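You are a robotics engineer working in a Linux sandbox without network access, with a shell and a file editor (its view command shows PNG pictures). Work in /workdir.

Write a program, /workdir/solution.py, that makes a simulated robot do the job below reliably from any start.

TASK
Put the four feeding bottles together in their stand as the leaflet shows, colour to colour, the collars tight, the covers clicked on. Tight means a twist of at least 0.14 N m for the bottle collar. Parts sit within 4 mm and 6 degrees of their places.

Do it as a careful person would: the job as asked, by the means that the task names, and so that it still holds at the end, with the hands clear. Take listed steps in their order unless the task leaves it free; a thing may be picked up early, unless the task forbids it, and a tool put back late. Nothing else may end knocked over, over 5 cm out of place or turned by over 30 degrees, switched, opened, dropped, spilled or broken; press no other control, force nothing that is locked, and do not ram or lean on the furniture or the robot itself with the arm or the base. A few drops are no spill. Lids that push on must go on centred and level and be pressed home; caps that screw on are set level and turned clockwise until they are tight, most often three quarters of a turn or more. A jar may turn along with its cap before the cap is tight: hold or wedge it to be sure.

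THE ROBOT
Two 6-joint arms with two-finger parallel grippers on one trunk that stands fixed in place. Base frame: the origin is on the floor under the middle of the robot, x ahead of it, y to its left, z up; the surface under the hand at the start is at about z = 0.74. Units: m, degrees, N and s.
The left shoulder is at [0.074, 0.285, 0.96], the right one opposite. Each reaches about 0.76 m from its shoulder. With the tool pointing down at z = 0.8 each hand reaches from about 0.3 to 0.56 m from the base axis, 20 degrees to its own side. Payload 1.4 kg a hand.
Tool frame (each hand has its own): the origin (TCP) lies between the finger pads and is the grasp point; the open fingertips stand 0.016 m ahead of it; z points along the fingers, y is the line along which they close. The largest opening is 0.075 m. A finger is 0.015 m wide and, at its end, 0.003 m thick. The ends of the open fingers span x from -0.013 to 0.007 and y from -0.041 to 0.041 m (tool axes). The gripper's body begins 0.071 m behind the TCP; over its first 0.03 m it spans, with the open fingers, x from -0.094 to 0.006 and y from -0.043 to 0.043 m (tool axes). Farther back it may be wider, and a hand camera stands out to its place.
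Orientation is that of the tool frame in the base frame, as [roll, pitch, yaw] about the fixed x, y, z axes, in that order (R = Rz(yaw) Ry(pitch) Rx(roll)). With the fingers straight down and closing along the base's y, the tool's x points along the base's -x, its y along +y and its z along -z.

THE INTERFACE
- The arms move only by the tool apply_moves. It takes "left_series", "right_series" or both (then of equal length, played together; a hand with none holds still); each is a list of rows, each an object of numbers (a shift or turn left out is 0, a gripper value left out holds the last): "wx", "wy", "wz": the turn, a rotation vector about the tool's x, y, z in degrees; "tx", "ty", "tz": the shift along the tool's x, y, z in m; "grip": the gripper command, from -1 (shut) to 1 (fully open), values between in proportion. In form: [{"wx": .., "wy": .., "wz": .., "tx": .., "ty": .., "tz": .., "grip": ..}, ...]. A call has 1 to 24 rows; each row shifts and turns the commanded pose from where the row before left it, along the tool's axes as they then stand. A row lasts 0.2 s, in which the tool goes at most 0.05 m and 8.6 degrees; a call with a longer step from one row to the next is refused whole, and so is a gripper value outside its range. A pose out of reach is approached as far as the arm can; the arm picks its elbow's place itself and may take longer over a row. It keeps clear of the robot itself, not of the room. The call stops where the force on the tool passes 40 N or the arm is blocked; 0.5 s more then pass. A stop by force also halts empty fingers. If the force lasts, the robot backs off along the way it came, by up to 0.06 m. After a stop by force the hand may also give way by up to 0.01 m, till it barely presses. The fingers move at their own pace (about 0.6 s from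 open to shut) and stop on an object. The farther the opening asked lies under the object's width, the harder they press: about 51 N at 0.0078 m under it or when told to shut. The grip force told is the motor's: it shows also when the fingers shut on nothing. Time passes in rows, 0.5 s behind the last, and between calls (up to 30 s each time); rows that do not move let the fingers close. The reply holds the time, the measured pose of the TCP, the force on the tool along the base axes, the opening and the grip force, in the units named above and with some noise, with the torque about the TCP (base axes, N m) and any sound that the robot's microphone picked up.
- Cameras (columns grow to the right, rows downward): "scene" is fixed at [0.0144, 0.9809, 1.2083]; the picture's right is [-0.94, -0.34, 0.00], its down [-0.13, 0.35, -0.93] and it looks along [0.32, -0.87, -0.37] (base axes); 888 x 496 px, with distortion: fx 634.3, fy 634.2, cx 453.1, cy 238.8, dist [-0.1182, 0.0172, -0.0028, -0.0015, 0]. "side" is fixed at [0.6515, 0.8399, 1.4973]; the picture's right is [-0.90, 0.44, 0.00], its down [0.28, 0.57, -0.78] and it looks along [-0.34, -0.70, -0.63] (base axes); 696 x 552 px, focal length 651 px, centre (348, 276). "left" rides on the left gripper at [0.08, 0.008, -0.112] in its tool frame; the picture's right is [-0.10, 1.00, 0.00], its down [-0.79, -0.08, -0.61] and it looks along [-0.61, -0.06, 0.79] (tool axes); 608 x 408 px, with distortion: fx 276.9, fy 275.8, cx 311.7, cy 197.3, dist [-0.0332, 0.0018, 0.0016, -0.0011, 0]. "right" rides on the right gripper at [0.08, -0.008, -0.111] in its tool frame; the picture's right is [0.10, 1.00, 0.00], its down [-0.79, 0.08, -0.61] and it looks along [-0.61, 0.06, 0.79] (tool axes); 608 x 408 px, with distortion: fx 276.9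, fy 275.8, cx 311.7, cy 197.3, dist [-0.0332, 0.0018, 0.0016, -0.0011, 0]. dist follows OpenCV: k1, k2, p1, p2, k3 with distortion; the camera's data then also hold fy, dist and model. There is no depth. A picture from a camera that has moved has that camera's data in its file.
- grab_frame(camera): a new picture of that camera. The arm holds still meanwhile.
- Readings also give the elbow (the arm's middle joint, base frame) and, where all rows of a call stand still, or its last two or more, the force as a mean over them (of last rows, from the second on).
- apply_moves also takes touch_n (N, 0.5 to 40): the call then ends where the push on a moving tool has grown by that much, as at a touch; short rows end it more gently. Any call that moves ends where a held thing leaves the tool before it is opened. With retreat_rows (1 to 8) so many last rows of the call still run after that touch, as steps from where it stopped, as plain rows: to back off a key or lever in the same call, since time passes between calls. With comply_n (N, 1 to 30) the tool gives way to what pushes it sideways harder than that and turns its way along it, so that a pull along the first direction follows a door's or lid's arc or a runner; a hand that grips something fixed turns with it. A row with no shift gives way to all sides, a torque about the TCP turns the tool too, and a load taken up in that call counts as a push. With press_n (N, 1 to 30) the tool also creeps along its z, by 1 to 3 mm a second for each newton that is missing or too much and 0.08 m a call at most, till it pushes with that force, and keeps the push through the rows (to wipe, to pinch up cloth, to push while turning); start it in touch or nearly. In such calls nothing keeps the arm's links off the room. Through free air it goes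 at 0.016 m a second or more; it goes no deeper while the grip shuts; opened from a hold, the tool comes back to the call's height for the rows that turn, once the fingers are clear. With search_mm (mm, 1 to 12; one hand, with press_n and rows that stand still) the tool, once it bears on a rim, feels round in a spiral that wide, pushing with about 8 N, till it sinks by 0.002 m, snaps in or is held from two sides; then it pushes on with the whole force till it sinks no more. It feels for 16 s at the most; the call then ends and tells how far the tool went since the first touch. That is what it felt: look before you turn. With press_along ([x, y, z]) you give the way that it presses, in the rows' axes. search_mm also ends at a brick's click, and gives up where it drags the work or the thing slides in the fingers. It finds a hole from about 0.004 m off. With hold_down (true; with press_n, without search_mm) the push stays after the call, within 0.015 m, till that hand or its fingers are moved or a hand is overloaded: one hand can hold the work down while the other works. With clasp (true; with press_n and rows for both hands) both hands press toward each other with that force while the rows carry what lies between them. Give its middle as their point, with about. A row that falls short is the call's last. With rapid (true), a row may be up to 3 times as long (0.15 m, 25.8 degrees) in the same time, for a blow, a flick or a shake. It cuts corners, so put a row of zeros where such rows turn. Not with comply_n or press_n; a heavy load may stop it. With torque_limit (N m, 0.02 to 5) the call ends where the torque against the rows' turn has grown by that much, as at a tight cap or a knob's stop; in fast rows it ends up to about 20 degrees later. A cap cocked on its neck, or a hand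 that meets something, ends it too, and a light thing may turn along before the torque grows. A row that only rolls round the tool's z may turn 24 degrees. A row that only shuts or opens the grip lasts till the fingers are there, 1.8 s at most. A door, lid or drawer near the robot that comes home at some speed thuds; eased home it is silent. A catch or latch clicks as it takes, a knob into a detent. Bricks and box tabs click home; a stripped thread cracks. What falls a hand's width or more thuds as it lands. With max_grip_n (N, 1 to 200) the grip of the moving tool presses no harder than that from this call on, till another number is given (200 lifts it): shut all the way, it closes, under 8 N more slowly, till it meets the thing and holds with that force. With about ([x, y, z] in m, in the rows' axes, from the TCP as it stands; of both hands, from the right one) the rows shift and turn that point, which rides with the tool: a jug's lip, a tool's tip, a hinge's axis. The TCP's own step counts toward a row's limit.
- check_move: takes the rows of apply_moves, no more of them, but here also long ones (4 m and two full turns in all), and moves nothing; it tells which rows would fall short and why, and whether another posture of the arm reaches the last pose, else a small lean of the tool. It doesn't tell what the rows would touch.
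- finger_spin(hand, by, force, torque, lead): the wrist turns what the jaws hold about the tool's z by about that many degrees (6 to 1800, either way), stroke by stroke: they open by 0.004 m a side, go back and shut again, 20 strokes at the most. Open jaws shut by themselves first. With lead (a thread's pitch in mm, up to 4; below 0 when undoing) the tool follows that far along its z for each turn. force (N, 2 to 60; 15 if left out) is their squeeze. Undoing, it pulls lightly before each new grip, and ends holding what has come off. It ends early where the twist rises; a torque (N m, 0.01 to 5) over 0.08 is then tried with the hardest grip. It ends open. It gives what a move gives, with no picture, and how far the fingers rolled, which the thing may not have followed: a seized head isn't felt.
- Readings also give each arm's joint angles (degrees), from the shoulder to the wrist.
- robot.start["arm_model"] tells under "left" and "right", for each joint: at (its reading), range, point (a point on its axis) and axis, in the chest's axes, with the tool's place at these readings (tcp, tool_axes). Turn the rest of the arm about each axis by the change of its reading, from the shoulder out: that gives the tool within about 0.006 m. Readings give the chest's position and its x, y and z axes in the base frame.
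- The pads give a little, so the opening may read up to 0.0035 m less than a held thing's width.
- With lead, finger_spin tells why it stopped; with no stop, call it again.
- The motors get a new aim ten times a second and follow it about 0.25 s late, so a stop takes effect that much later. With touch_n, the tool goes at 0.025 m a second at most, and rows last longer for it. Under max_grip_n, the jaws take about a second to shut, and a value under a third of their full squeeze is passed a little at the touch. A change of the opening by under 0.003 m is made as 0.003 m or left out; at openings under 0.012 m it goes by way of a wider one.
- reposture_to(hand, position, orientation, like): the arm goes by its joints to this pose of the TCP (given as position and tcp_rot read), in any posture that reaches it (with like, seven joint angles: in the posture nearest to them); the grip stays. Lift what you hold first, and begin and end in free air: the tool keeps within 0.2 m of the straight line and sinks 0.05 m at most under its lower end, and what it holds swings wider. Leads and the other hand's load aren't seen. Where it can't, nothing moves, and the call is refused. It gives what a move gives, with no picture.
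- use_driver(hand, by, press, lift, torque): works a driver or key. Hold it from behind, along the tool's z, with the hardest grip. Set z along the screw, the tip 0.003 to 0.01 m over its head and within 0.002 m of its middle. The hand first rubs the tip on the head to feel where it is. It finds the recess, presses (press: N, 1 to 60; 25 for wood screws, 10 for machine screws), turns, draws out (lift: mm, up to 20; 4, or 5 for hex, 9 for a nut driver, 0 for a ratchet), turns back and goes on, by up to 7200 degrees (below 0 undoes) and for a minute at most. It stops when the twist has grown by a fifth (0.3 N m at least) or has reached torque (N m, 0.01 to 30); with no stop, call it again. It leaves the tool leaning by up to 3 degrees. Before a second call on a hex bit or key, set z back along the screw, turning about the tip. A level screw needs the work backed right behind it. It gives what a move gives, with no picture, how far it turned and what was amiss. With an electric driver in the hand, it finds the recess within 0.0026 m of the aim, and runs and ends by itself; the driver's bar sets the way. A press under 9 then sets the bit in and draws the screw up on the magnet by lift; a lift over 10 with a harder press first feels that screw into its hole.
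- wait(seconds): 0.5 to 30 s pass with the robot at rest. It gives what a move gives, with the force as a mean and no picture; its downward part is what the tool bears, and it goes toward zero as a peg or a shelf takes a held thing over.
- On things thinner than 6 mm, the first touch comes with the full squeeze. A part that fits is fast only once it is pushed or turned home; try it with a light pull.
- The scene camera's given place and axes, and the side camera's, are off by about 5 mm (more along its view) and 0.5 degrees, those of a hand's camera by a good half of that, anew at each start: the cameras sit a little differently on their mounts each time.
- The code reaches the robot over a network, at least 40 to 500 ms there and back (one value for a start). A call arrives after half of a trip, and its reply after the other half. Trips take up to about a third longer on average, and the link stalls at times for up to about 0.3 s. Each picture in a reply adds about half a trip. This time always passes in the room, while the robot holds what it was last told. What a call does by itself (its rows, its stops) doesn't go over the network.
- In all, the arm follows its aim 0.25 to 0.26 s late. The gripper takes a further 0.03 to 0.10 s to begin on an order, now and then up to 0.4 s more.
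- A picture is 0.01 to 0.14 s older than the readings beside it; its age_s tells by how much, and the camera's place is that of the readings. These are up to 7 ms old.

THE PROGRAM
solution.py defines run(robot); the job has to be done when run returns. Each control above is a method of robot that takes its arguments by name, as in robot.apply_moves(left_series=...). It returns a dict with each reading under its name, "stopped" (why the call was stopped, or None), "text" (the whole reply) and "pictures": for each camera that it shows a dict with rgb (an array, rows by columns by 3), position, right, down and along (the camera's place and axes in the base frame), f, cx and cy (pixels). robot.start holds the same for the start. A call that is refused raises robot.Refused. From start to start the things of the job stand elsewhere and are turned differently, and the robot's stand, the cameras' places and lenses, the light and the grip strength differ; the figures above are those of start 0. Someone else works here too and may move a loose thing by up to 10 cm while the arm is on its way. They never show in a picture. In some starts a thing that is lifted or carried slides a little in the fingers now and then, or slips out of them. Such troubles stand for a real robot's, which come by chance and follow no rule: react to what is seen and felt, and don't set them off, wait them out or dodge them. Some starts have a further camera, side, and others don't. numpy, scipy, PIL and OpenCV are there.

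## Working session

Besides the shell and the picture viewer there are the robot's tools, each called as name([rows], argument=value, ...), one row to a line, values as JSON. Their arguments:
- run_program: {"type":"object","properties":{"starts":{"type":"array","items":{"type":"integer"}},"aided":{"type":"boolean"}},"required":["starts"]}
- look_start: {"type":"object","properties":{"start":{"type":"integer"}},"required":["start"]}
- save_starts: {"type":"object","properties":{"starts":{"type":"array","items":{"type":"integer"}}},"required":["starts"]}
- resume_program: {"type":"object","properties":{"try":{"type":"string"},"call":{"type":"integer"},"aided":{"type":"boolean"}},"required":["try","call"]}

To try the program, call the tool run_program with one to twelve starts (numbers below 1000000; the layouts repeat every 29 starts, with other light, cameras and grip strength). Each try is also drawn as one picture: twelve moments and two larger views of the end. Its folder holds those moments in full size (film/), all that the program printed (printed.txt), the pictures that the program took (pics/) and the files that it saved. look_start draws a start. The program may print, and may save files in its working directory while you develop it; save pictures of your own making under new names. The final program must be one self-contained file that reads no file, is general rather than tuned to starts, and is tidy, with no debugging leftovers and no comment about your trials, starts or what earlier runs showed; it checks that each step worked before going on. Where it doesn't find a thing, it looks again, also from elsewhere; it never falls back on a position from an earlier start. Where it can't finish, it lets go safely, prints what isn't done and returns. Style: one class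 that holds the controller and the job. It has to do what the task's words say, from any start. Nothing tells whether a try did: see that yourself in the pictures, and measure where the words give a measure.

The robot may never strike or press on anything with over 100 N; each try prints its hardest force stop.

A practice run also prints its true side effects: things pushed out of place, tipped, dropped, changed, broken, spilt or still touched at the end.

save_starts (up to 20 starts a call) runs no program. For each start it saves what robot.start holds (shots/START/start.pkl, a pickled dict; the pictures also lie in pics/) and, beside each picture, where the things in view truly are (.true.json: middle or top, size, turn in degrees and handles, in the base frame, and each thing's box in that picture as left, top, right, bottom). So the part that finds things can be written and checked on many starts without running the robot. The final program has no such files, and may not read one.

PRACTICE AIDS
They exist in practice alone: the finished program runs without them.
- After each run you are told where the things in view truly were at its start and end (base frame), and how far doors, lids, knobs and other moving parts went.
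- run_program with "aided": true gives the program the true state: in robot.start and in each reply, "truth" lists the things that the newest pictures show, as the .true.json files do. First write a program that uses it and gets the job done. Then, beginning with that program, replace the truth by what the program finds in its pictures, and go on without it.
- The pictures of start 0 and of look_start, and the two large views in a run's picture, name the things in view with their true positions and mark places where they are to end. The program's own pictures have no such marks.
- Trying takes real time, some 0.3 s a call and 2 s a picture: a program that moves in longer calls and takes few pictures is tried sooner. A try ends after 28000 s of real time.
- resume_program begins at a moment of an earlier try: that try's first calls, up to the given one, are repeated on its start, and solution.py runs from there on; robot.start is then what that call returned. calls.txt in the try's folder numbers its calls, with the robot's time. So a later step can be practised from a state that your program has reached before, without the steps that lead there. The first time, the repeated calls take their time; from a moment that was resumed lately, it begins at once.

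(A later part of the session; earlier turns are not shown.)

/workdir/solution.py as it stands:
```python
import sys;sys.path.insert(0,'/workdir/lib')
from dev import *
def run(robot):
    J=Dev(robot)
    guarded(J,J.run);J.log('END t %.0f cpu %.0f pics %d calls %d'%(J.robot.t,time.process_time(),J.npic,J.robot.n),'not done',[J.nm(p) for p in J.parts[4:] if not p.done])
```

run_program(starts=[124,103,109,87,88,89,93,94,98,99,112,113], aided=true)

```text
start 124: the program ran to its end; ended at 1981 s after 1242 calls; force stops 0; side effects: none; picture: runs/040_start124/film.png
truly, at the start (base frame, m): bottle stand middle [0.516, 0.044, 0.758], turned -91.0 degrees; feeding bottle middle [0.502, 0.504, 0.802], turned 113.0 degrees; vent tube middle [0.411, 0.199, 0.755], turned -26.0 degrees; latex teat middle [0.435, -0.3, 0.76], turned 120.0 degrees; feeding bottle middle [0.415, 0.421, 0.802], turned 43.0 degrees; vent tube middle [0.619, 0.158, 0.751], turned 91.0 degrees; latex teat middle [0.72, -0.053, 0.76], turned -128.0 degrees; feeding bottle middle [0.655, 0.35, 0.802], turned 130.0 degrees; vent tube middle [0.329, 0.146, 0.755], turned -65.0 degrees; latex teat middle [0.412, -0.096, 0.76], turned 46.0 degrees; feeding bottle middle [0.478, 0.309, 0.802], turned -86.0 degrees; vent tube middle [0.628, 0.251, 0.751], turned 20.0 degrees; latex teat middle [0.369, -0.013, 0.76], turned 101.0 degrees; bottle collar middle [0.685, -0.165, 0.75], turned 60.0 degrees; teat cover middle [0.545, -0.387, 0.765], turned -67.0 degrees; bottle collar middle [0.678, 0.034, 0.75], turned -41.0 degrees
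truly, at the end (base frame, m): bottle stand middle [0.517, 0.043, 0.758], turned -91.0 degrees; feeding bottle middle [0.526, 0.177, 0.81], turned -71.0 degrees; vent tube middle [0.519, -0.093, 0.831], turned -33.0 degrees; latex teat middle [0.519, -0.093, 0.894], turned -130.0 degrees; feeding bottle middle [0.523, 0.088, 0.81], turned 166.0 degrees; vent tube middle [0.521, -0.001, 0.831], turned 12.0 degrees; latex teat middle [0.524, 0.088, 0.894], turned 144.0 degrees; feeding bottle middle [0.521, -0.002, 0.81], turned -9.0 degrees; vent tube middle [0.524, 0.088, 0.831], turned -88.0 degrees; latex teat middle [0.521, -0.001, 0.894], turned -21.0 degrees; feeding bottle middle [0.518, -0.093, 0.81], turned -41.0 degrees; vent tube middle [0.526, 0.177, 0.831], turned -36.0 degrees; latex teat middle [0.526, 0.177, 0.894], turned -27.0 degrees; bottle collar middle [0.526, 0.177, 0.87], turned 76.0 degrees; teat cover middle [0.526, 0.177, 0.896], turned 3.0 degrees; bottle collar middle [0.523, 0.088, 0.87], turned 1.0 degrees
All four bottles are put together.

start 103: the program ran to its end; ended at 1581 s after 1001 calls; force stops 0; side effects: none; picture: runs/040_start103/film.png
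truly, at the start (base frame, m): bottle stand middle [0.462, -0.029, 0.758], turned -92.0 degrees; feeding bottle middle [0.371, 0.332, 0.802], turned -51.0 degrees; vent tube middle [0.325, 0.051, 0.755], turned 105.0 degrees; latex teat middle [0.206, 0.102, 0.76], turned 78.0 degrees; feeding bottle middle [0.474, 0.263, 0.802], turned 6.0 degrees; vent tube middle [0.324, 0.422, 0.751], turned 82.0 degrees; latex teat middle [0.315, -0.08, 0.76], turned -170.0 degrees; feeding bottle middle [0.643, 0.352, 0.802], turned -23.0 degrees; vent tube middle [0.219, 0.234, 0.75], turned 60.0 degrees; latex teat middle [0.297, -0.336, 0.76], turned -7.0 degrees; feeding bottle middle [0.246, 0.298, 0.802], turned -170.0 degrees; vent tube middle [0.562, 0.035, 0.751], turned 163.0 degrees; latex teat middle [0.242, -0.109, 0.76], turned -2.0 degrees; bottle collar middle [0.661, -0.328, 0.75], turned 169.0 degrees; teat cover middle [0.339, -0.452, 0.765], turned -165.0 degrees; bottle collar middle [0.522, -0.28, 0.75], turned 145.0 degrees
truly, at the end (base frame, m): bottle stand middle [0.464, -0.03, 0.758], turned -92.0 degrees; feeding bottle middle [0.472, 0.106, 0.81], turned -155.0 degrees; vent tube middle [0.467, -0.076, 0.831], turned -136.0 degrees; latex teat middle [0.473, 0.106, 0.894], turned -98.0 degrees; feeding bottle middle [0.47, 0.015, 0.81], turned -138.0 degrees; vent tube middle [0.473, 0.106, 0.831], turned 14.0 degrees; latex teat middle [0.47, 0.015, 0.894], turned 98.0 degrees; feeding bottle middle [0.468, -0.076, 0.81], turned 55.0 degrees; vent tube middle [0.469, 0.015, 0.831], turned 38.0 degrees; latex teat middle [0.465, -0.165, 0.894], turned -43.0 degrees; feeding bottle middle [0.464, -0.165, 0.81], turned 88.0 degrees; vent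 tube middle [0.465, -0.165, 0.831], turned -19.0 degrees; latex teat middle [0.467, -0.076, 0.894], turned 82.0 degrees; bottle collar middle [0.472, 0.106, 0.87], turned -8.0 degrees; teat cover middle [0.472, 0.106, 0.896], turned -24.0 degrees; bottle collar middle [0.47, 0.015, 0.87], turned -118.0 degrees
The vent for the blue ring: it is not where it was.
The vent for the blue ring: the left hand does not get to its place.
All four bottles are put together.

start 109: the program ran to its end; ended at 1643 s after 987 calls; force stops 0; side effects: none; picture: runs/040_start109/film.png
truly, at the start (base frame, m): bottle stand middle [0.44, 0.033, 0.758], turned -90.0 degrees; feeding bottle middle [0.412, 0.493, 0.802], turned 90.0 degrees; vent tube middle [0.32, 0.506, 0.751], turned -10.0 degrees; latex teat middle [0.29, 0.01, 0.76], turned -180.0 degrees; feeding bottle middle [0.566, 0.144, 0.802], turned 53.0 degrees; vent tube middle [0.357, 0.097, 0.751], turned 142.0 degrees; latex teat middle [0.23, -0.014, 0.76], turned 25.0 degrees; feeding bottle middle [0.479, 0.369, 0.802], turned 11.0 degrees; vent tube middle [0.194, 0.272, 0.751], turned 82.0 degrees; latex teat middle [0.26, -0.274, 0.76], turned 38.0 degrees; feeding bottle middle [0.66, 0.409, 0.802], turned -83.0 degrees; vent tube middle [0.367, -0.026, 0.755], turned -92.0 degrees; latex teat middle [0.227, -0.077, 0.76], turned 113.0 degrees; bottle collar middle [0.343, -0.256, 0.75], turned 108.0 degrees; teat cover middle [0.552, 0.049, 0.765], turned 159.0 degrees; bottle collar middle [0.428, -0.315, 0.75], turned 2.0 degrees
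truly, at the end (base frame, m): bottle stand middle [0.44, 0.033, 0.758], turned -90.0 degrees; feeding bottle middle [0.446, 0.168, 0.81], turned -122.0 degrees; vent tube middle [0.447, 0.168, 0.831], turned -95.0 degrees; latex teat middle [0.447, 0.168, 0.894], turned 118.0 degrees; feeding bottle middle [0.445, 0.079, 0.81], turned -69.0 degrees; vent tube middle [0.445, -0.011, 0.831], turned 12.0 degrees; latex teat middle [0.445, 0.079, 0.894], turned -46.0 degrees; feeding bottle middle [0.445, -0.011, 0.81], turned 170.0 degrees; vent tube middle [0.445, 0.079, 0.831], turned 24.0 degrees; latex teat middle [0.444, -0.102, 0.894], turned -37.0 degrees; feeding bottle middle [0.444, -0.101, 0.81], turned 89.0 degrees; vent tube middle [0.444, -0.101, 0.831], turned -5.0 degrees; latex teat middle [0.445, -0.011, 0.894], turned 52.0 degrees; bottle collar middle [0.446, 0.168, 0.87], turned -124.0 degrees; teat cover middle [0.446, 0.168, 0.896], turned -132.0 degrees; bottle collar middle [0.445, 0.079, 0.87], turned 110.0 degrees
The vent for the blue ring: the left hand does not get to its place.
The cover for the yellow ring: it is not where it was.
All four bottles are put together.

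start 87: the program ran to its end; ended at 1838 s after 1115 calls; force stops 0; side effects: none; picture: runs/040_start87/film.png
truly, at the start (base frame, m): bottle stand middle [0.485, 0.007, 0.758], turned 92.0 degrees; feeding bottle middle [0.377, 0.393, 0.802], turned 113.0 degrees; vent tube middle [0.35, 0.144, 0.751], turned 105.0 degrees; latex teat middle [0.261, -0.043, 0.76], turned -26.0 degrees; feeding bottle middle [0.267, 0.358, 0.802], turned 8.0 degrees; vent tube middle [0.261, 0.285, 0.755], turned -76.0 degrees; latex teat middle [0.266, -0.214, 0.76], turned -95.0 degrees; feeding bottle middle [0.33, 0.531, 0.802], turned 142.0 degrees; vent tube middle [0.315, 0.022, 0.751], turned -99.0 degrees; latex teat middle [0.255, -0.343, 0.76], turned -34.0 degrees; feeding bottle middle [0.578, 0.316, 0.802], turned 16.0 degrees; vent tube middle [0.218, 0.085, 0.751], turned -172.0 degrees; latex teat middle [0.429, -0.444, 0.76], turned -121.0 degrees; bottle collar middle [0.461, -0.371, 0.75], turned 150.0 degrees; teat cover middle [0.522, -0.462, 0.765], turned -146.0 degrees; bottle collar middle [0.592, -0.362, 0.75], turned -1.0 degrees
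truly, at the end (base frame, m): bottle stand middle [0.486, 0.006, 0.758], turned 92.0 degrees; feeding bottle middle [0.485, -0.13, 0.81], turned 175.0 degrees; vent tube middle [0.48, 0.052, 0.831], turned 46.0 degrees; latex teat middle [0.478, 0.142, 0.894], turned 56.0 degrees; feeding bottle middle [0.484, -0.039, 0.81], turned -42.0 degrees; vent tube middle [0.478, 0.142, 0.831], turned 102.0 degrees; latex teat middle [0.481, 0.052, 0.894], turned -101.0 degrees; feeding bottle middle [0.481, 0.052, 0.81], turned -3.0 degrees; vent tube middle [0.485, -0.13, 0.831], turned -78.0 degrees; latex teat middle [0.483, -0.038, 0.894], turned -76.0 degrees; feeding bottle middle [0.478, 0.141, 0.81], turned 20.0 degrees; vent tube middle [0.483, -0.038, 0.831], turned 21.0 degrees; latex teat middle [0.485, -0.13, 0.894], turned 105.0 degrees; bottle collar middle [0.485, -0.13, 0.87], turned 142.0 degrees; teat cover middle [0.485, -0.13, 0.896], turned -106.0 degrees; bottle collar middle [0.484, -0.039, 0.87], turned 139.0 degrees
The bottle for the pink ring: the left hand does not get to its place.
The teat for the pink ring: it is not where it was.
All four bottles are put together.

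start 88: the program ran to its end; ended at 1913 s after 1194 calls; force stops 0; side effects: none; picture: runs/040_start88/film.png
truly, at the start (base frame, m): bottle stand middle [0.426, -0.05, 0.758], turned -90.0 degrees; feeding bottle middle [0.639, 0.338, 0.802], turned -96.0 degrees; vent tube middle [0.211, 0.203, 0.75], turned 123.0 degrees; latex teat middle [0.279, -0.457, 0.76], turned 91.0 degrees; feeding bottle middle [0.609, 0.069, 0.802], turned 44.0 degrees; vent tube middle [0.556, -0.009, 0.751], turned 95.0 degrees; latex teat middle [0.315, -0.388, 0.76], turned -75.0 degrees; feeding bottle middle [0.46, 0.459, 0.802], turned 23.0 degrees; vent tube middle [0.551, 0.047, 0.751], turned -105.0 degrees; latex teat middle [0.277, -0.291, 0.76], turned 6.0 degrees; feeding bottle middle [0.48, 0.2, 0.802], turned 110.0 degrees; vent tube middle [0.195, -0.168, 0.751], turned 176.0 degrees; latex teat middle [0.406, -0.595, 0.76], turned -59.0 degrees; bottle collar middle [0.28, -0.205, 0.75], turned 126.0 degrees; teat cover middle [0.618, -0.181, 0.765], turned 101.0 degrees; bottle collar middle [0.464, -0.293, 0.75], turned 1.0 degrees
truly, at the end (base frame, m): bottle stand middle [0.426, -0.05, 0.758], turned -90.0 degrees; feeding bottle middle [0.43, 0.085, 0.81], turned 145.0 degrees; vent tube middle [0.43, 0.085, 0.831], turned -25.0 degrees; latex teat middle [0.429, -0.095, 0.894], turned 40.0 degrees; feeding bottle middle [0.431, -0.006, 0.81], turned -65.0 degrees; vent tube middle [0.43, -0.095, 0.831], turned -81.0 degrees; latex teat middle [0.431, -0.006, 0.894], turned -51.0 degrees; feeding bottle middle [0.43, -0.095, 0.81], turned -179.0 degrees; vent tube middle [0.431, -0.006, 0.831], turned -102.0 degrees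; latex teat middle [0.43, 0.085, 0.894], turned 83.0 degrees; feeding bottle middle [0.429, -0.184, 0.81], turned -45.0 degrees; vent tube middle [0.429, -0.185, 0.831], turned -107.0 degrees; latex teat middle [0.429, -0.184, 0.894], turned -124.0 degrees; bottle collar middle [0.43, 0.085, 0.87], turned -103.0 degrees; teat cover middle [0.43, 0.085, 0.896], turned 121.0 degrees; bottle collar middle [0.431, -0.006, 0.87], turned 103.0 degrees
The vent for the green ring: the right arm was stopped: it is out of reach.
The vent for the green ring: the right arm was stopped: it is out of reach.
The vent for the green ring: the right arm was stopped: it is out of reach.
The vent for the green ring: the right arm was stopped: it is out of reach.
The vent for the green ring: the right arm was stopped: it is out of reach.
The teat for the pink ring: the teat does not sit in its place.
The teat for the pink ring: the teat does not sit in its place.
All four bottles are put together.

start 89: the program ran to its end; ended at 1462 s after 1015 calls; force stops 0; side effects: none; picture: runs/040_start89/film.png
truly, at the start (base frame, m): bottle stand middle [0.488, 0.067, 0.758], turned -83.0 degrees; feeding bottle middle [0.497, 0.523, 0.802], turned 11.0 degrees; vent tube middle [0.357, 0.058, 0.751], turned 148.0 degrees; latex teat middle [0.385, 0.278, 0.76], turned -90.0 degrees; feeding bottle middle [0.432, 0.349, 0.802], turned 82.0 degrees; vent tube middle [0.357, 0.338, 0.751], turned -147.0 degrees; latex teat middle [0.562, -0.152, 0.76], turned 174.0 degrees; feeding bottle middle [0.61, 0.367, 0.802], turned -27.0 degrees; vent tube middle [0.658, 0.284, 0.751], turned -93.0 degrees; latex teat middle [0.303, -0.374, 0.76], turned -10.0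 degrees; feeding bottle middle [0.374, 0.444, 0.802], turned -87.0 degrees; vent tube middle [0.613, 0.006, 0.751], turned 68.0 degrees; latex teat middle [0.742, -0.169, 0.76], turned -61.0 degrees; bottle collar middle [0.387, -0.265, 0.75], turned 88.0 degrees; teat cover middle [0.637, -0.125, 0.765], turned 1.0 degrees; bottle collar middle [0.281, -0.186, 0.75], turned 100.0 degrees
truly, at the end (base frame, m): bottle stand middle [0.487, 0.067, 0.758], turned -83.0 degrees; feeding bottle middle [0.476, 0.201, 0.81], turned -143.0 degrees; vent tube middle [0.507, -0.067, 0.831], turned -43.0 degrees; latex teat middle [0.476, 0.202, 0.894], turned 148.0 degrees; feeding bottle middle [0.486, 0.113, 0.81], turned -95.0 degrees; vent tube middle [0.476, 0.202, 0.831], turned -31.0 degrees; latex teat middle [0.487, 0.113, 0.894], turned 116.0 degrees; feeding bottle middle [0.498, 0.022, 0.81], turned 176.0 degrees; vent tube middle [0.486, 0.113, 0.831], turned 41.0 degrees; latex teat middle [0.507, -0.068, 0.894], turned -148.0 degrees; feeding bottle middle [0.507, -0.067, 0.81], turned 85.0 degrees; vent tube middle [0.497, 0.022, 0.831], turned 9.0 degrees; latex teat middle [0.498, 0.022, 0.894], turned -145.0 degrees; bottle collar middle [0.476, 0.201, 0.87], turned -158.0 degrees; teat cover middle [0.476, 0.201, 0.896], turned 32.0 degrees; bottle collar middle [0.486, 0.113, 0.87], turned -117.0 degrees
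All four bottles are put together.

start 93: the program ran to its end; ended at 2335 s after 1316 calls; force stops 0; side effects: none; picture: runs/040_start93/film.png
truly, at the start (base frame, m): bottle stand middle [0.591, 0.083, 0.758], turned -91.0 degrees; feeding bottle middle [0.468, 0.106, 0.802], turned 31.0 degrees; vent tube middle [0.37, 0.208, 0.751], turned 135.0 degrees; latex teat middle [0.214, -0.132, 0.76], turned -142.0 degrees; feeding bottle middle [0.354, 0.04, 0.802], turned 73.0 degrees; vent tube middle [0.383, 0.136, 0.751], turned 96.0 degrees; latex teat middle [0.257, -0.392, 0.76], turned -165.0 degrees; feeding bottle middle [0.267, 0.305, 0.802], turned -73.0 degrees; vent tube middle [0.331, -0.142, 0.751], turned 63.0 degrees; latex teat middle [0.348, -0.075, 0.76], turned 74.0 degrees; feeding bottle middle [0.612, 0.369, 0.802], turned -163.0 degrees; vent tube middle [0.483, -0.014, 0.751], turned 2.0 degrees; latex teat middle [0.347, -0.323, 0.76], turned 7.0 degrees; bottle collar middle [0.508, -0.158, 0.75], turned 161.0 degrees; teat cover middle [0.591, -0.314, 0.765], turned -37.0 degrees; bottle collar middle [0.493, -0.552, 0.75], turned -140.0 degrees
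truly, at the end (base frame, m): bottle stand middle [0.593, 0.083, 0.758], turned -91.0 degrees; feeding bottle middle [0.601, 0.218, 0.81], turned -99.0 degrees; vent tube middle [0.602, 0.218, 0.831], turned -59.0 degrees; latex teat middle [0.6, 0.128, 0.894], turned -166.0 degrees; feeding bottle middle [0.599, 0.128, 0.81], turned -74.0 degrees; vent tube middle [0.6, 0.129, 0.831], turned -63.0 degrees; latex teat middle [0.595, -0.051, 0.894], turned 57.0 degrees; feeding bottle middle [0.597, 0.038, 0.81], turned 57.0 degrees; vent tube middle [0.595, -0.051, 0.831], turned -155.0 degrees; latex teat middle [0.602, 0.218, 0.894], turned -31.0 degrees; feeding bottle middle [0.594, -0.051, 0.81], turned -106.0 degrees; vent tube middle [0.597, 0.038, 0.831], turned -37.0 degrees; latex teat middle [0.596, 0.038, 0.894], turned -101.0 degrees; bottle collar middle [0.601, 0.218, 0.87], turned -131.0 degrees; teat cover middle [0.601, 0.218, 0.896], turned 32.0 degrees; bottle collar middle [0.599, 0.128, 0.87], turned 151.0 degrees
The cover for the yellow ring: it has not clicked.
The cover for the yellow ring: it has not clicked.
The cover for the yellow ring: it has not clicked.
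All four bottles are put together.

start 94: the program ran to its end; ended at 1703 s after 1093 calls; force stops 0; side effects: none; picture: runs/040_start94/film.png
truly, at the start (base frame, m): bottle stand middle [0.476, -0.05, 0.758], turned -90.0 degrees; feeding bottle middle [0.541, 0.265, 0.802], turned 23.0 degrees; vent tube middle [0.278, 0.157, 0.755], turned -125.0 degrees; latex teat middle [0.286, -0.142, 0.76], turned -88.0 degrees; feeding bottle middle [0.543, 0.399, 0.802], turned -97.0 degrees; vent tube middle [0.338, -0.024, 0.754], turned -37.0 degrees; latex teat middle [0.363, -0.435, 0.76], turned 45.0 degrees; feeding bottle middle [0.29, 0.24, 0.802], turned 97.0 degrees; vent tube middle [0.282, 0.302, 0.751], turned 90.0 degrees; latex teat middle [0.283, -0.238, 0.76], turned -115.0 degrees; feeding bottle middle [0.607, 0.066, 0.802], turned -10.0 degrees; vent tube middle [0.584, -0.167, 0.751], turned 134.0 degrees; latex teat middle [0.245, -0.015, 0.76], turned -22.0 degrees; bottle collar middle [0.394, -0.317, 0.75], turned 171.0 degrees; teat cover middle [0.39, -0.105, 0.765], turned 172.0 degrees; bottle collar middle [0.488, -0.604, 0.75], turned 79.0 degrees
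truly, at the end (base frame, m): bottle stand middle [0.476, -0.05, 0.758], turned -90.0 degrees; feeding bottle middle [0.481, 0.086, 0.81], turned 102.0 degrees; vent tube middle [0.482, -0.005, 0.831], turned -134.0 degrees; latex teat middle [0.482, -0.005, 0.894], turned 96.0 degrees; feeding bottle middle [0.482, -0.005, 0.81], turned -8.0 degrees; vent tube middle [0.481, -0.097, 0.831], turned 1.0 degrees; latex teat middle [0.479, -0.186, 0.894], turned -146.0 degrees; feeding bottle middle [0.481, -0.096, 0.81], turned -65.0 degrees; vent tube middle [0.482, 0.086, 0.831], turned -130.0 degrees; latex teat middle [0.481, -0.097, 0.894], turned -127.0 degrees; feeding bottle middle [0.479, -0.186, 0.81], turned -151.0 degrees; vent tube middle [0.479, -0.186, 0.831], turned -129.0 degrees; latex teat middle [0.482, 0.086, 0.894], turned -150.0 degrees; bottle collar middle [0.481, 0.086, 0.87], turned 125.0 degrees; teat cover middle [0.481, 0.086, 0.896], turned 162.0 degrees; bottle collar middle [0.482, -0.005, 0.87], turned 126.0 degrees
All four bottles are put together.

start 98: the program ran to its end; ended at 1861 s after 1114 calls; force stops 0; side effects: none; picture: runs/040_start98/film.png
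truly, at the start (base frame, m): bottle stand middle [0.465, -0.042, 0.758], turned -90.0 degrees; feeding bottle middle [0.315, 0.265, 0.802], turned 161.0 degrees; vent tube middle [0.376, 0.057, 0.759], turned 8.0 degrees; latex teat middle [0.353, -0.22, 0.76], turned 50.0 degrees; feeding bottle middle [0.537, 0.216, 0.802], turned -128.0 degrees; vent tube middle [0.599, 0.083, 0.751], turned -88.0 degrees; latex teat middle [0.276, -0.181, 0.76], turned -73.0 degrees; feeding bottle middle [0.456, 0.314, 0.802], turned -38.0 degrees; vent tube middle [0.547, -0.034, 0.751], turned 49.0 degrees; latex teat middle [0.355, -0.553, 0.76], turned -44.0 degrees; feeding bottle middle [0.719, 0.177, 0.802], turned 57.0 degrees; vent tube middle [0.605, 0.021, 0.751], turned -71.0 degrees; latex teat middle [0.361, -0.442, 0.76], turned -89.0 degrees; bottle collar middle [0.299, -0.468, 0.75], turned -160.0 degrees; teat cover middle [0.68, -0.556, 0.765], turned 91.0 degrees; bottle collar middle [0.443, -0.313, 0.75], turned -44.0 degrees
truly, at the end (base frame, m): bottle stand middle [0.465, -0.042, 0.758], turned -90.0 degrees; feeding bottle middle [0.468, 0.094, 0.81], turned 53.0 degrees; vent tube middle [0.47, 0.005, 0.831], turned -53.0 degrees; latex teat middle [0.47, 0.004, 0.894], turned -23.0 degrees; feeding bottle middle [0.469, 0.004, 0.81], turned 81.0 degrees; vent tube middle [0.469, 0.095, 0.831], turned 66.0 degrees; latex teat middle [0.469, 0.095, 0.894], turned -110.0 degrees; feeding bottle middle [0.47, -0.088, 0.81], turned -148.0 degrees; vent tube middle [0.47, -0.178, 0.831], turned -50.0 degrees; latex teat middle [0.47, -0.178, 0.894], turned -136.0 degrees; feeding bottle middle [0.469, -0.178, 0.81], turned -63.0 degrees; vent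 tube middle [0.47, -0.088, 0.831], turned 0.0 degrees; latex teat middle [0.47, -0.087, 0.894], turned -92.0 degrees; bottle collar middle [0.468, 0.094, 0.87], turned -59.0 degrees; teat cover middle [0.468, 0.094, 0.896], turned 161.0 degrees; bottle collar middle [0.469, 0.004, 0.87], turned 74.0 degrees
The teat for the green ring: it is not where it was.
All four bottles are put together.

start 99: the program ran to its end; ended at 1971 s after 1126 calls; force stops 0; side effects: none; picture: runs/040_start99/film.png
truly, at the start (base frame, m): bottle stand middle [0.548, 0.015, 0.758], turned 88.0 degrees; feeding bottle middle [0.491, 0.292, 0.802], turned -86.0 degrees; vent tube middle [0.284, 0.319, 0.751], turned -123.0 degrees; latex teat middle [0.343, -0.35, 0.76], turned 84.0 degrees; feeding bottle middle [0.412, 0.306, 0.802], turned 174.0 degrees; vent tube middle [0.422, 0.202, 0.751], turned 3.0 degrees; latex teat middle [0.434, 0.002, 0.76], turned 26.0 degrees; feeding bottle middle [0.461, 0.391, 0.802], turned 45.0 degrees; vent tube middle [0.395, 0.054, 0.751], turned 112.0 degrees; latex teat middle [0.288, -0.345, 0.76], turned 6.0 degrees; feeding bottle middle [0.314, 0.483, 0.802], turned -127.0 degrees; vent tube middle [0.219, -0.172, 0.751], turned 176.0 degrees; latex teat middle [0.249, -0.22, 0.76], turned 95.0 degrees; bottle collar middle [0.437, -0.322, 0.75], turned -98.0 degrees; teat cover middle [0.404, -0.18, 0.765], turned 170.0 degrees; bottle collar middle [0.322, -0.508, 0.75], turned 101.0 degrees
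truly, at the end (base frame, m): bottle stand middle [0.554, 0.016, 0.758], turned 89.0 degrees; feeding bottle middle [0.547, -0.119, 0.81], turned 28.0 degrees; vent tube middle [0.553, 0.151, 0.831], turned -128.0 degrees; latex teat middle [0.547, -0.12, 0.894], turned -177.0 degrees; feeding bottle middle [0.55, -0.029, 0.81], turned 55.0 degrees; vent tube middle [0.552, 0.062, 0.831], turned -93.0 degrees; latex teat middle [0.553, 0.151, 0.894], turned -142.0 degrees; feeding bottle middle [0.552, 0.061, 0.81], turned 169.0 degrees; vent tube middle [0.55, -0.029, 0.831], turned -3.0 degrees; latex teat middle [0.55, -0.029, 0.894], turned -105.0 degrees; feeding bottle middle [0.554, 0.151, 0.81], turned -71.0 degrees; vent tube middle [0.547, -0.119, 0.831], turned -61.0 degrees; latex teat middle [0.553, 0.062, 0.894], turned 4.0 degrees; bottle collar middle [0.547, -0.119, 0.87], turned -107.0 degrees; teat cover middle [0.547, -0.119, 0.896], turned 169.0 degrees; bottle collar middle [0.55, -0.029, 0.87], turned -152.0 degrees
The vent for the pink ring: the right arm has not arrived.
The right hand is not free yet: the right arm has not arrived.
The teat for the green ring: it is not where it was.
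All four bottles are put together.

start 112: the program ran to its end; ended at 2197 s after 1274 calls; force stops 0; side effects: none; picture: runs/040_start112/film.png
truly, at the start (base frame, m): bottle stand middle [0.426, 0.0, 0.758], turned -90.0 degrees; feeding bottle middle [0.45, 0.281, 0.802], turned 106.0 degrees; vent tube middle [0.575, 0.14, 0.751], turned 86.0 degrees; latex teat middle [0.515, 0.075, 0.76], turned 179.0 degrees; feeding bottle middle [0.582, 0.274, 0.802], turned -105.0 degrees; vent tube middle [0.315, 0.212, 0.751], turned 175.0 degrees; latex teat middle [0.261, -0.239, 0.76], turned -38.0 degrees; feeding bottle middle [0.232, 0.336, 0.802], turned 80.0 degrees; vent tube middle [0.3, 0.131, 0.751], turned 12.0 degrees; latex teat middle [0.328, -0.037, 0.76], turned 142.0 degrees; feeding bottle middle [0.428, 0.433, 0.802], turned 61.0 degrees; vent tube middle [0.274, 0.196, 0.755], turned -9.0 degrees; latex teat middle [0.34, -0.206, 0.76], turned -62.0 degrees; bottle collar middle [0.232, -0.032, 0.75], turned -72.0 degrees; teat cover middle [0.578, -0.132, 0.765], turned -93.0 degrees; bottle collar middle [0.383, -0.559, 0.75], turned 48.0 degrees
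truly, at the end (base frame, m): bottle stand middle [0.426, 0.0, 0.758], turned -90.0 degrees; feeding bottle middle [0.43, 0.134, 0.81], turned -31.0 degrees; vent tube middle [0.432, -0.136, 0.831], turned -35.0 degrees; latex teat middle [0.431, 0.135, 0.894], turned 99.0 degrees; feeding bottle middle [0.429, 0.046, 0.81], turned 114.0 degrees; vent tube middle [0.431, -0.045, 0.831], turned -17.0 degrees; latex teat middle [0.432, -0.136, 0.894], turned 122.0 degrees; feeding bottle middle [0.431, -0.044, 0.81], turned -103.0 degrees; vent tube middle [0.428, 0.046, 0.831], turned 19.0 degrees; latex teat middle [0.428, 0.046, 0.894], turned 124.0 degrees; feeding bottle middle [0.431, -0.135, 0.81], turned -70.0 degrees; vent tube middle [0.431, 0.135, 0.831], turned -83.0 degrees; latex teat middle [0.431, -0.044, 0.894], turned -94.0 degrees; bottle collar middle [0.43, 0.134, 0.87], turned 117.0 degrees; teat cover middle [0.43, 0.134, 0.896], turned -80.0 degrees; bottle collar middle [0.429, 0.046, 0.87], turned -133.0 degrees
The bottle for the green ring: the left arm was stopped: stopped in row 5 (left hand): the held thing left the tool; the commanded pose is now the measured one.
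The bottle for the green ring: it is not where it was.
The bottle for the green ring: the right arm was stopped: stopped in row 24 (right hand): the held thing left the tool; the commanded pose is now the measured one.
The bottle for the yellow ring: it is not where it was.
The bottle for the yellow ring: the right arm was stopped: stopped in row 24 (right hand): the held thing left the tool; the commanded pose is now the measured one.
The bottle for the yellow ring: the bottle does not sit in its place.
The bottle for the yellow ring: it is not where it was.
The bottle for the green ring: the right arm was stopped: stopped in row 6 (right hand): the held thing left the tool; the commanded pose is now the measured one.
The teat for the blue ring: the teat does not sit in its place.
The collar for the green ring: the left arm was stopped: stopped in row 10 (left hand): the held thing left the tool; the commanded pose is now the measured one.
All four bottles are put together.

start 113: the program ran to its end; ended at 1548 s after 986 calls; force stops 0; side effects: none; picture: runs/040_start113/film.png
truly, at the start (base frame, m): bottle stand middle [0.477, -0.053, 0.758], turned 122.0 degrees; feeding bottle middle [0.468, 0.242, 0.802], turned 69.0 degrees; vent tube middle [0.259, 0.366, 0.751], turned 108.0 degrees; latex teat middle [0.234, -0.274, 0.76], turned -158.0 degrees; feeding bottle middle [0.384, 0.206, 0.802], turned 152.0 degrees; vent tube middle [0.428, 0.446, 0.751], turned 139.0 degrees; latex teat middle [0.222, -0.069, 0.76], turned -70.0 degrees; feeding bottle middle [0.379, 0.358, 0.802], turned 161.0 degrees; vent tube middle [0.196, 0.018, 0.749], turned -2.0 degrees; latex teat middle [0.468, -0.364, 0.76], turned -66.0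 degrees; feeding bottle middle [0.516, 0.344, 0.802], turned 69.0 degrees; vent tube middle [0.204, 0.097, 0.751], turned -14.0 degrees; latex teat middle [0.47, -0.56, 0.76], turned -109.0 degrees; bottle collar middle [0.425, -0.434, 0.75], turned 168.0 degrees; teat cover middle [0.281, -0.151, 0.765], turned 37.0 degrees; bottle collar middle [0.484, -0.281, 0.75], turned -85.0 degrees
truly, at the end (base frame, m): bottle stand middle [0.478, -0.051, 0.758], turned 122.0 degrees; feeding bottle middle [0.547, -0.168, 0.81], turned -134.0 degrees; vent tube middle [0.452, -0.015, 0.831], turned -35.0 degrees; latex teat middle [0.452, -0.015, 0.894], turned 157.0 degrees; feeding bottle middle [0.498, -0.091, 0.81], turned 24.0 degrees; vent tube middle [0.402, 0.061, 0.831], turned -122.0 degrees; latex teat middle [0.402, 0.061, 0.894], turned -149.0 degrees; feeding bottle middle [0.452, -0.016, 0.81], turned 24.0 degrees; vent tube middle [0.546, -0.167, 0.831], turned -169.0 degrees; latex teat middle [0.498, -0.091, 0.894], turned -122.0 degrees; feeding bottle middle [0.402, 0.061, 0.81], turned -121.0 degrees; vent tube middle [0.498, -0.09, 0.831], turned 25.0 degrees; latex teat middle [0.546, -0.168, 0.894], turned 106.0 degrees; bottle collar middle [0.547, -0.168, 0.87], turned -164.0 degrees; teat cover middle [0.547, -0.168, 0.896], turned -64.0 degrees; bottle collar middle [0.498, -0.091, 0.87], turned 26.0 degrees
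All four bottles are put together.
```

```bash
cd /workdir; cp /tmp/solution_039.py solution.py; f=runs/040_start88/log.txt; n=$(grep -n "out of reach" $f | head -1 | cut -d: -f1); sed -n "$((n-8)),$((n+1))p" $f | cut -c1-520; grep -E "PLAN|out of reach" $f | grep -B1 "^  #.*out of reach" | cut -c1-330 | tail -12
```

```text
 PLAN 5.0 vent1p right h90 z [-0.34 -0.19 -0.92] lean 70 None cpu 1.1
  #205 352.8 left_series=16 [0.2198, 0.5217, 1.0203] [-179.9, 10.3, -124.9] F[1.5, -1.0, -2.5] T[0.04, -0.03, 0.07] g47.3/0
  #206 353.9 right_series=1 max_grip_n=200 [0.2194, -0.52, 1.0197] [179.5, 10.2, 124.7] F[-0.3, -0.9, 1.1] T[-0.02, 0.02, 0.04] g47.0/0
  #207 359.0 right_series=22 [0.2159, -0.1035, 0.8206] [159.7, -8.0, -84.8] F[1.6, 2.7, 0.4] T[0.0, 0.03, -0.04] g47.0/0
  look 54 #208 right rinb60 venp88 colp0 coly100
  #209 360.8 right_series=3 [0.2048, -0.11, 0.7887] [159.9, -7.9, -84.7] F[-0.2, -0.6, 1.6] T[-0.03, 0.02, 0.02] g47.0/0
  #210 361.7 right_series=1 [0.2023, -0.111, 0.7851] [159.5, -8.2, -84.6] F[-0.3, -0.6, 1.1] T[0.02, -0.02, 0.01] g47.0/0
  look 55 #211 right venp74 colp84 coly95
  #212 362.9 right_series=2 [0.2018, -0.1107, 0.782] [159.6, -8.1, -84.6] F[0.4, 0.1, 0.8] T[-0.04, 0.0, 0.01] g47.0/0 right hand out of reach, approached as far as the arm can: row 1 (row 1: the arm would meet the robot's body; short by 0.007 m and 0.0 degrees) right hand out of reach, approached as far as the arm can=row 1 (row 1: the arm would meet the robot's body; short by 0.007 m and 0.0 degrees)
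  GOMISS 18
--
 PLAN 5.5 vent1p right h90 z [-0.34 -0.02 -0.94] lean 80 None cpu 1.1
  #222 374.1 right_series=2 [0.1968, -0.1174, 0.7704] [160.2, 1.1, -88.4] F[1.2, -0.2, 0.5] T[-0.03, 0.01, -0.02] g47.0/0 right hand out of reach, approached as far as the arm can: row 2 (row 2: the arm would meet the robot's body; short by 0.004 m and 0.0 degrees) right hand out of reach, approached as far as the arm can=row 2 
--
 PLAN 6.7 vent1p right h90 z [-0.34 -0.19 -0.92] lean 70 None cpu 1.1
  #231 384.4 right_series=2 [0.2015, -0.1117, 0.7836] [159.4, -8.5, -84.2] F[0.7, -0.5, 0.6] T[-0.04, -0.01, 0.05] g47.0/0 right hand out of reach, approached as far as the arm can: row 1 (row 1: the arm would meet the robot's body; short by 0.01 m and 0.0 degrees) right hand out of reach, approached as far as the arm can=row 1 
--
 PLAN 6.9 vent1p right h90 z [-0.34 -0.02 -0.94] lean 80 None cpu 1.2
  #360 568.0 right_series=1 [0.1968, -0.1174, 0.7694] [160.5, 0.9, -88.2] F[0.3, -0.3, 0.1] T[0.0, 0.02, -0.01] g47.5/0 right hand out of reach, approached as far as the arm can: row 1 (row 1: the arm would meet the robot's body; short by 0.005 m and 0.0 degrees) right hand out of reach, approached as far as the arm can=row 1 (r
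--
 PLAN 8.1 vent1p right h90 z [-0.34 -0.2  -0.92] lean 70 None cpu 1.2
  #369 578.2 right_series=2 [0.2014, -0.1099, 0.7843] [159.4, -8.4, -84.3] F[-0.9, -2.5, 2.2] T[-0.07, 0.04, 0.05] g47.5/0 right hand out of reach, approached as far as the arm can: row 1 (row 1: the arm would meet the robot's body; short by 0.01 m and 0.0 degrees) right hand out of reach, approached as far as the arm can=row 1 
```

```bash
cd /workdir && f=runs/040_start93/log.txt; n=$(grep -n "has not clicked" $f | head -1 | cut -d: -f1); m=$(grep -n "has not clicked" $f | tail -1 | cut -d: -f1); sed -n "$((n-22)),$((m+22))p" $f | grep -v "CHECKP\|look " | cut -c1-175 | sed 's/_series//' | grep -E "STEP|VERIFY|TROUBLE|=4 |=5 |stopped|heard"
```

```text
 VERIFY cover2y [0.29 0.13 0.21] [ -0.01   0.12 100.  ] m0.81 s0.80 f1.00 
  #1254 2216.9 left=5 [0.5824, 0.0422, 0.938] [-178.2, 41.0, 170.3] F[-4.4, 2.4, 7.9] T[-0.03, -0.04, -0.03] g0.0/0 stops so far: 2 stops so far=2
  #1255 2219.2 left=5 [0.5879, 0.0414, 0.9435] [-178.3, 42.7, 170.7] F[-2.1, 2.1, -0.2] T[-0.02, -0.1, 0.03] g0.0/0 stops so far: 3 stopped in row 5 (left hand): the ar
  #1256 2221.2 left=5 [0.5817, 0.0426, 0.9413] [-178.6, 40.5, 169.8] F[-1.9, 1.0, 1.6] T[-0.03, -0.02, 0.05] g0.0/0 stops so far: 3 stops so far=3
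  #1259 2226.2 left=5 [0.5635, 0.0572, 0.9597] [-178.6, 40.3, 134.6] F[-3.5, 0.8, -1.7] T[0.02, -0.02, 0.1] g60.1/0 stops so far: 3 stops so far=3
 VERIFY cover2y [-0.17 -0.06  0.72] [  0.58  -0.29 100.  ] m0.82 s0.81 f1.00 
TROUBLE cover2y RuntimeError('it has not clicked') ['click']
STEP cover2y ring yellow setbacks 1 t 2232 cpu 168 [590.79  42.12 871.02] [ 0.01 -0.    1.  ]
  #1265 2238.4 left=5 [0.5808, 0.0429, 0.9744] [-178.4, 40.0, 170.3] F[6.4, -3.1, 2.1] T[0.03, 0.1, 0.0] g0.0/0 stops so far: 3 stops so far=3
  #1271 2246.5 left=5 [0.5829, 0.0401, 0.9384] [-178.2, 41.0, 170.0] F[4.5, -2.4, 10.9] T[0.03, -0.02, -0.02] g0.0/0 stops so far: 3 stops so far=3
  #1272 2248.9 left=5 [0.5895, 0.0384, 0.9444] [-177.8, 43.1, 170.8] F[0.1, 0.2, -0.3] T[-0.03, -0.07, 0.01] g0.0/0 stops so far: 4 stopped in row 5 (left hand): the ar
  #1273 2250.8 left=5 [0.581, 0.0407, 0.9415] [-178.0, 40.3, 169.8] F[-0.9, 0.0, 1.4] T[0.04, -0.01, 0.01] g0.0/0 stops so far: 4 stops so far=4
 VERIFY cover2y [-0.17 -0.07  0.85] [  0.79  -0.49 100.  ] m0.75 s0.81 f1.00 
TROUBLE cover2y RuntimeError('it has not clicked') ['click']
STEP cover2y ring yellow setbacks 2 t 2271 cpu 171 [591.2   42.34 871.14] [ 0.01 -0.    1.  ]
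  #1291 2287.5 left=5 [0.5851, 0.044, 0.9385] [-179.8, 41.7, 138.9] F[-5.1, 1.3, 7.8] T[-0.02, -0.05, -0.02] g0.0/0 stops so far: 4 stops so far=4
  #1292 2289.9 left=5 [0.5913, 0.0402, 0.945] [179.8, 44.0, 138.4] F[-0.2, 0.0, -0.2] T[-0.07, -0.08, -0.02] g0.0/0 stops so far: 5 stopped in row 5 (left hand): the ar
  #1293 2291.8 left=5 [0.583, 0.0457, 0.9418] [-179.4, 40.8, 139.3] F[-1.7, 0.2, 0.8] T[-0.02, -0.03, -0.02] g0.0/0 stops so far: 5 stops so far=5
 VERIFY cover2y [-0.17 -0.05  0.86] [  0.75   0.18 100.  ] m0.62 s0.81 f1.00 
TROUBLE cover2y RuntimeError('it has not clicked') ['click']
STEP cover2y ring yellow setbacks 3 t 2303 cpu 173 [591.28  41.57 871.15] [0.01 0.   1.  ]
  #1307 2316.9 left=5 [0.5858, 0.0469, 0.9384] [-179.4, 41.3, 139.3] F[-4.2, 1.9, 8.3] T[-0.04, -0.09, 0.02] g0.0/0 stops so far: 5 stops so far=5
  #1308 2318.8 left=5 [0.5834, 0.0473, 0.9339] [-179.4, 40.5, 139.4] F[-1.5, 0.2, 16.7] T[-0.01, -0.02, 0.02] g0.0/0 stops so far: 5 stops so far=5
  #1309 2321.2 left=5 [0.5906, 0.0418, 0.9407] [179.7, 43.2, 138.6] F[-3.1, 0.5, 0.6] T[-0.06, -0.08, -0.03] g0.0/0 heard: snap stops so far: 6 stopped in row 5 (left h
  #1310 2323.2 left=5 [0.5868, 0.0462, 0.9414] [180.0, 41.3, 139.1] F[-0.7, 0.0, 2.1] T[-0.04, -0.02, -0.02] g0.0/0 stops so far: 6 stops so far=6
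```

```bash
cd /workdir; ls; cmp solution.py /tmp/solution_039.py && echo same_as_039; cmp solution.py runs/039_start124/solution.py && echo same_as_run; wc solution.py; diff solution.py lib/job.py
```

```text
cal1.pkl
cal2.pkl
cal_0.pkl
cal_3.pkl
cal_8.pkl
lib
pics
runs
shots
solution.py
src
start0
tools
v
same_as_039
same_as_run
 1828 12253 99635 solution.py
6a7
> from itertools import product
1465,1471c1466,1473
<         hand, near = part.hand, self.where(part)[0]
<         spots = [spot for tilt in RESTING_TILTS[part.kind] for spot in self.free_spots(part, near, tilt)]
<         for spot in [planned] * bool(planned) + spots:
<             if self.placing(part, *spot, 0.03) is not None:
<                 self.put(part, lambda: spot, (0.03, 0.012), strict=False)
<                 lying = abs(spot[1][2]) < 0.9
<                 self.set_part(part, *spot, [0.004, 0.004, 0.0003], np.array([0.005, 0.005, 0.1]) * lying)
---
>         hand, (near, held_axis) = part.hand, self.where(part)
>         tilts = RESTING_TILTS[part.kind] + [angle_between(held_axis, UP) / DEG]  # if need be, just as it is held
>         spots = [planned] * bool(planned) + [spot for tilt in tilts for spot in self.free_spots(part, near, tilt)]
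>         for spare, (foot, axis) in product((0, 0.006, 0.015), spots):  # the hand may need room under the part
>             if self.placing(part, foot + spare * UP, axis, 0.03) is not None:
>                 self.put(part, lambda: (foot + spare * UP, axis), (0.03, 0.012), strict=False)
>                 lying = abs(axis[2]) < 0.999
>                 self.set_part(part, foot, axis, [0.004, 0.004, 0.0003], np.array([0.005, 0.005, 0.1]) * lying)
1474c1476
<                 part.lost |= lying and part.match < 0.6
---
>                 part.lost |= (lying or spare > 0) and part.match < 0.6
```

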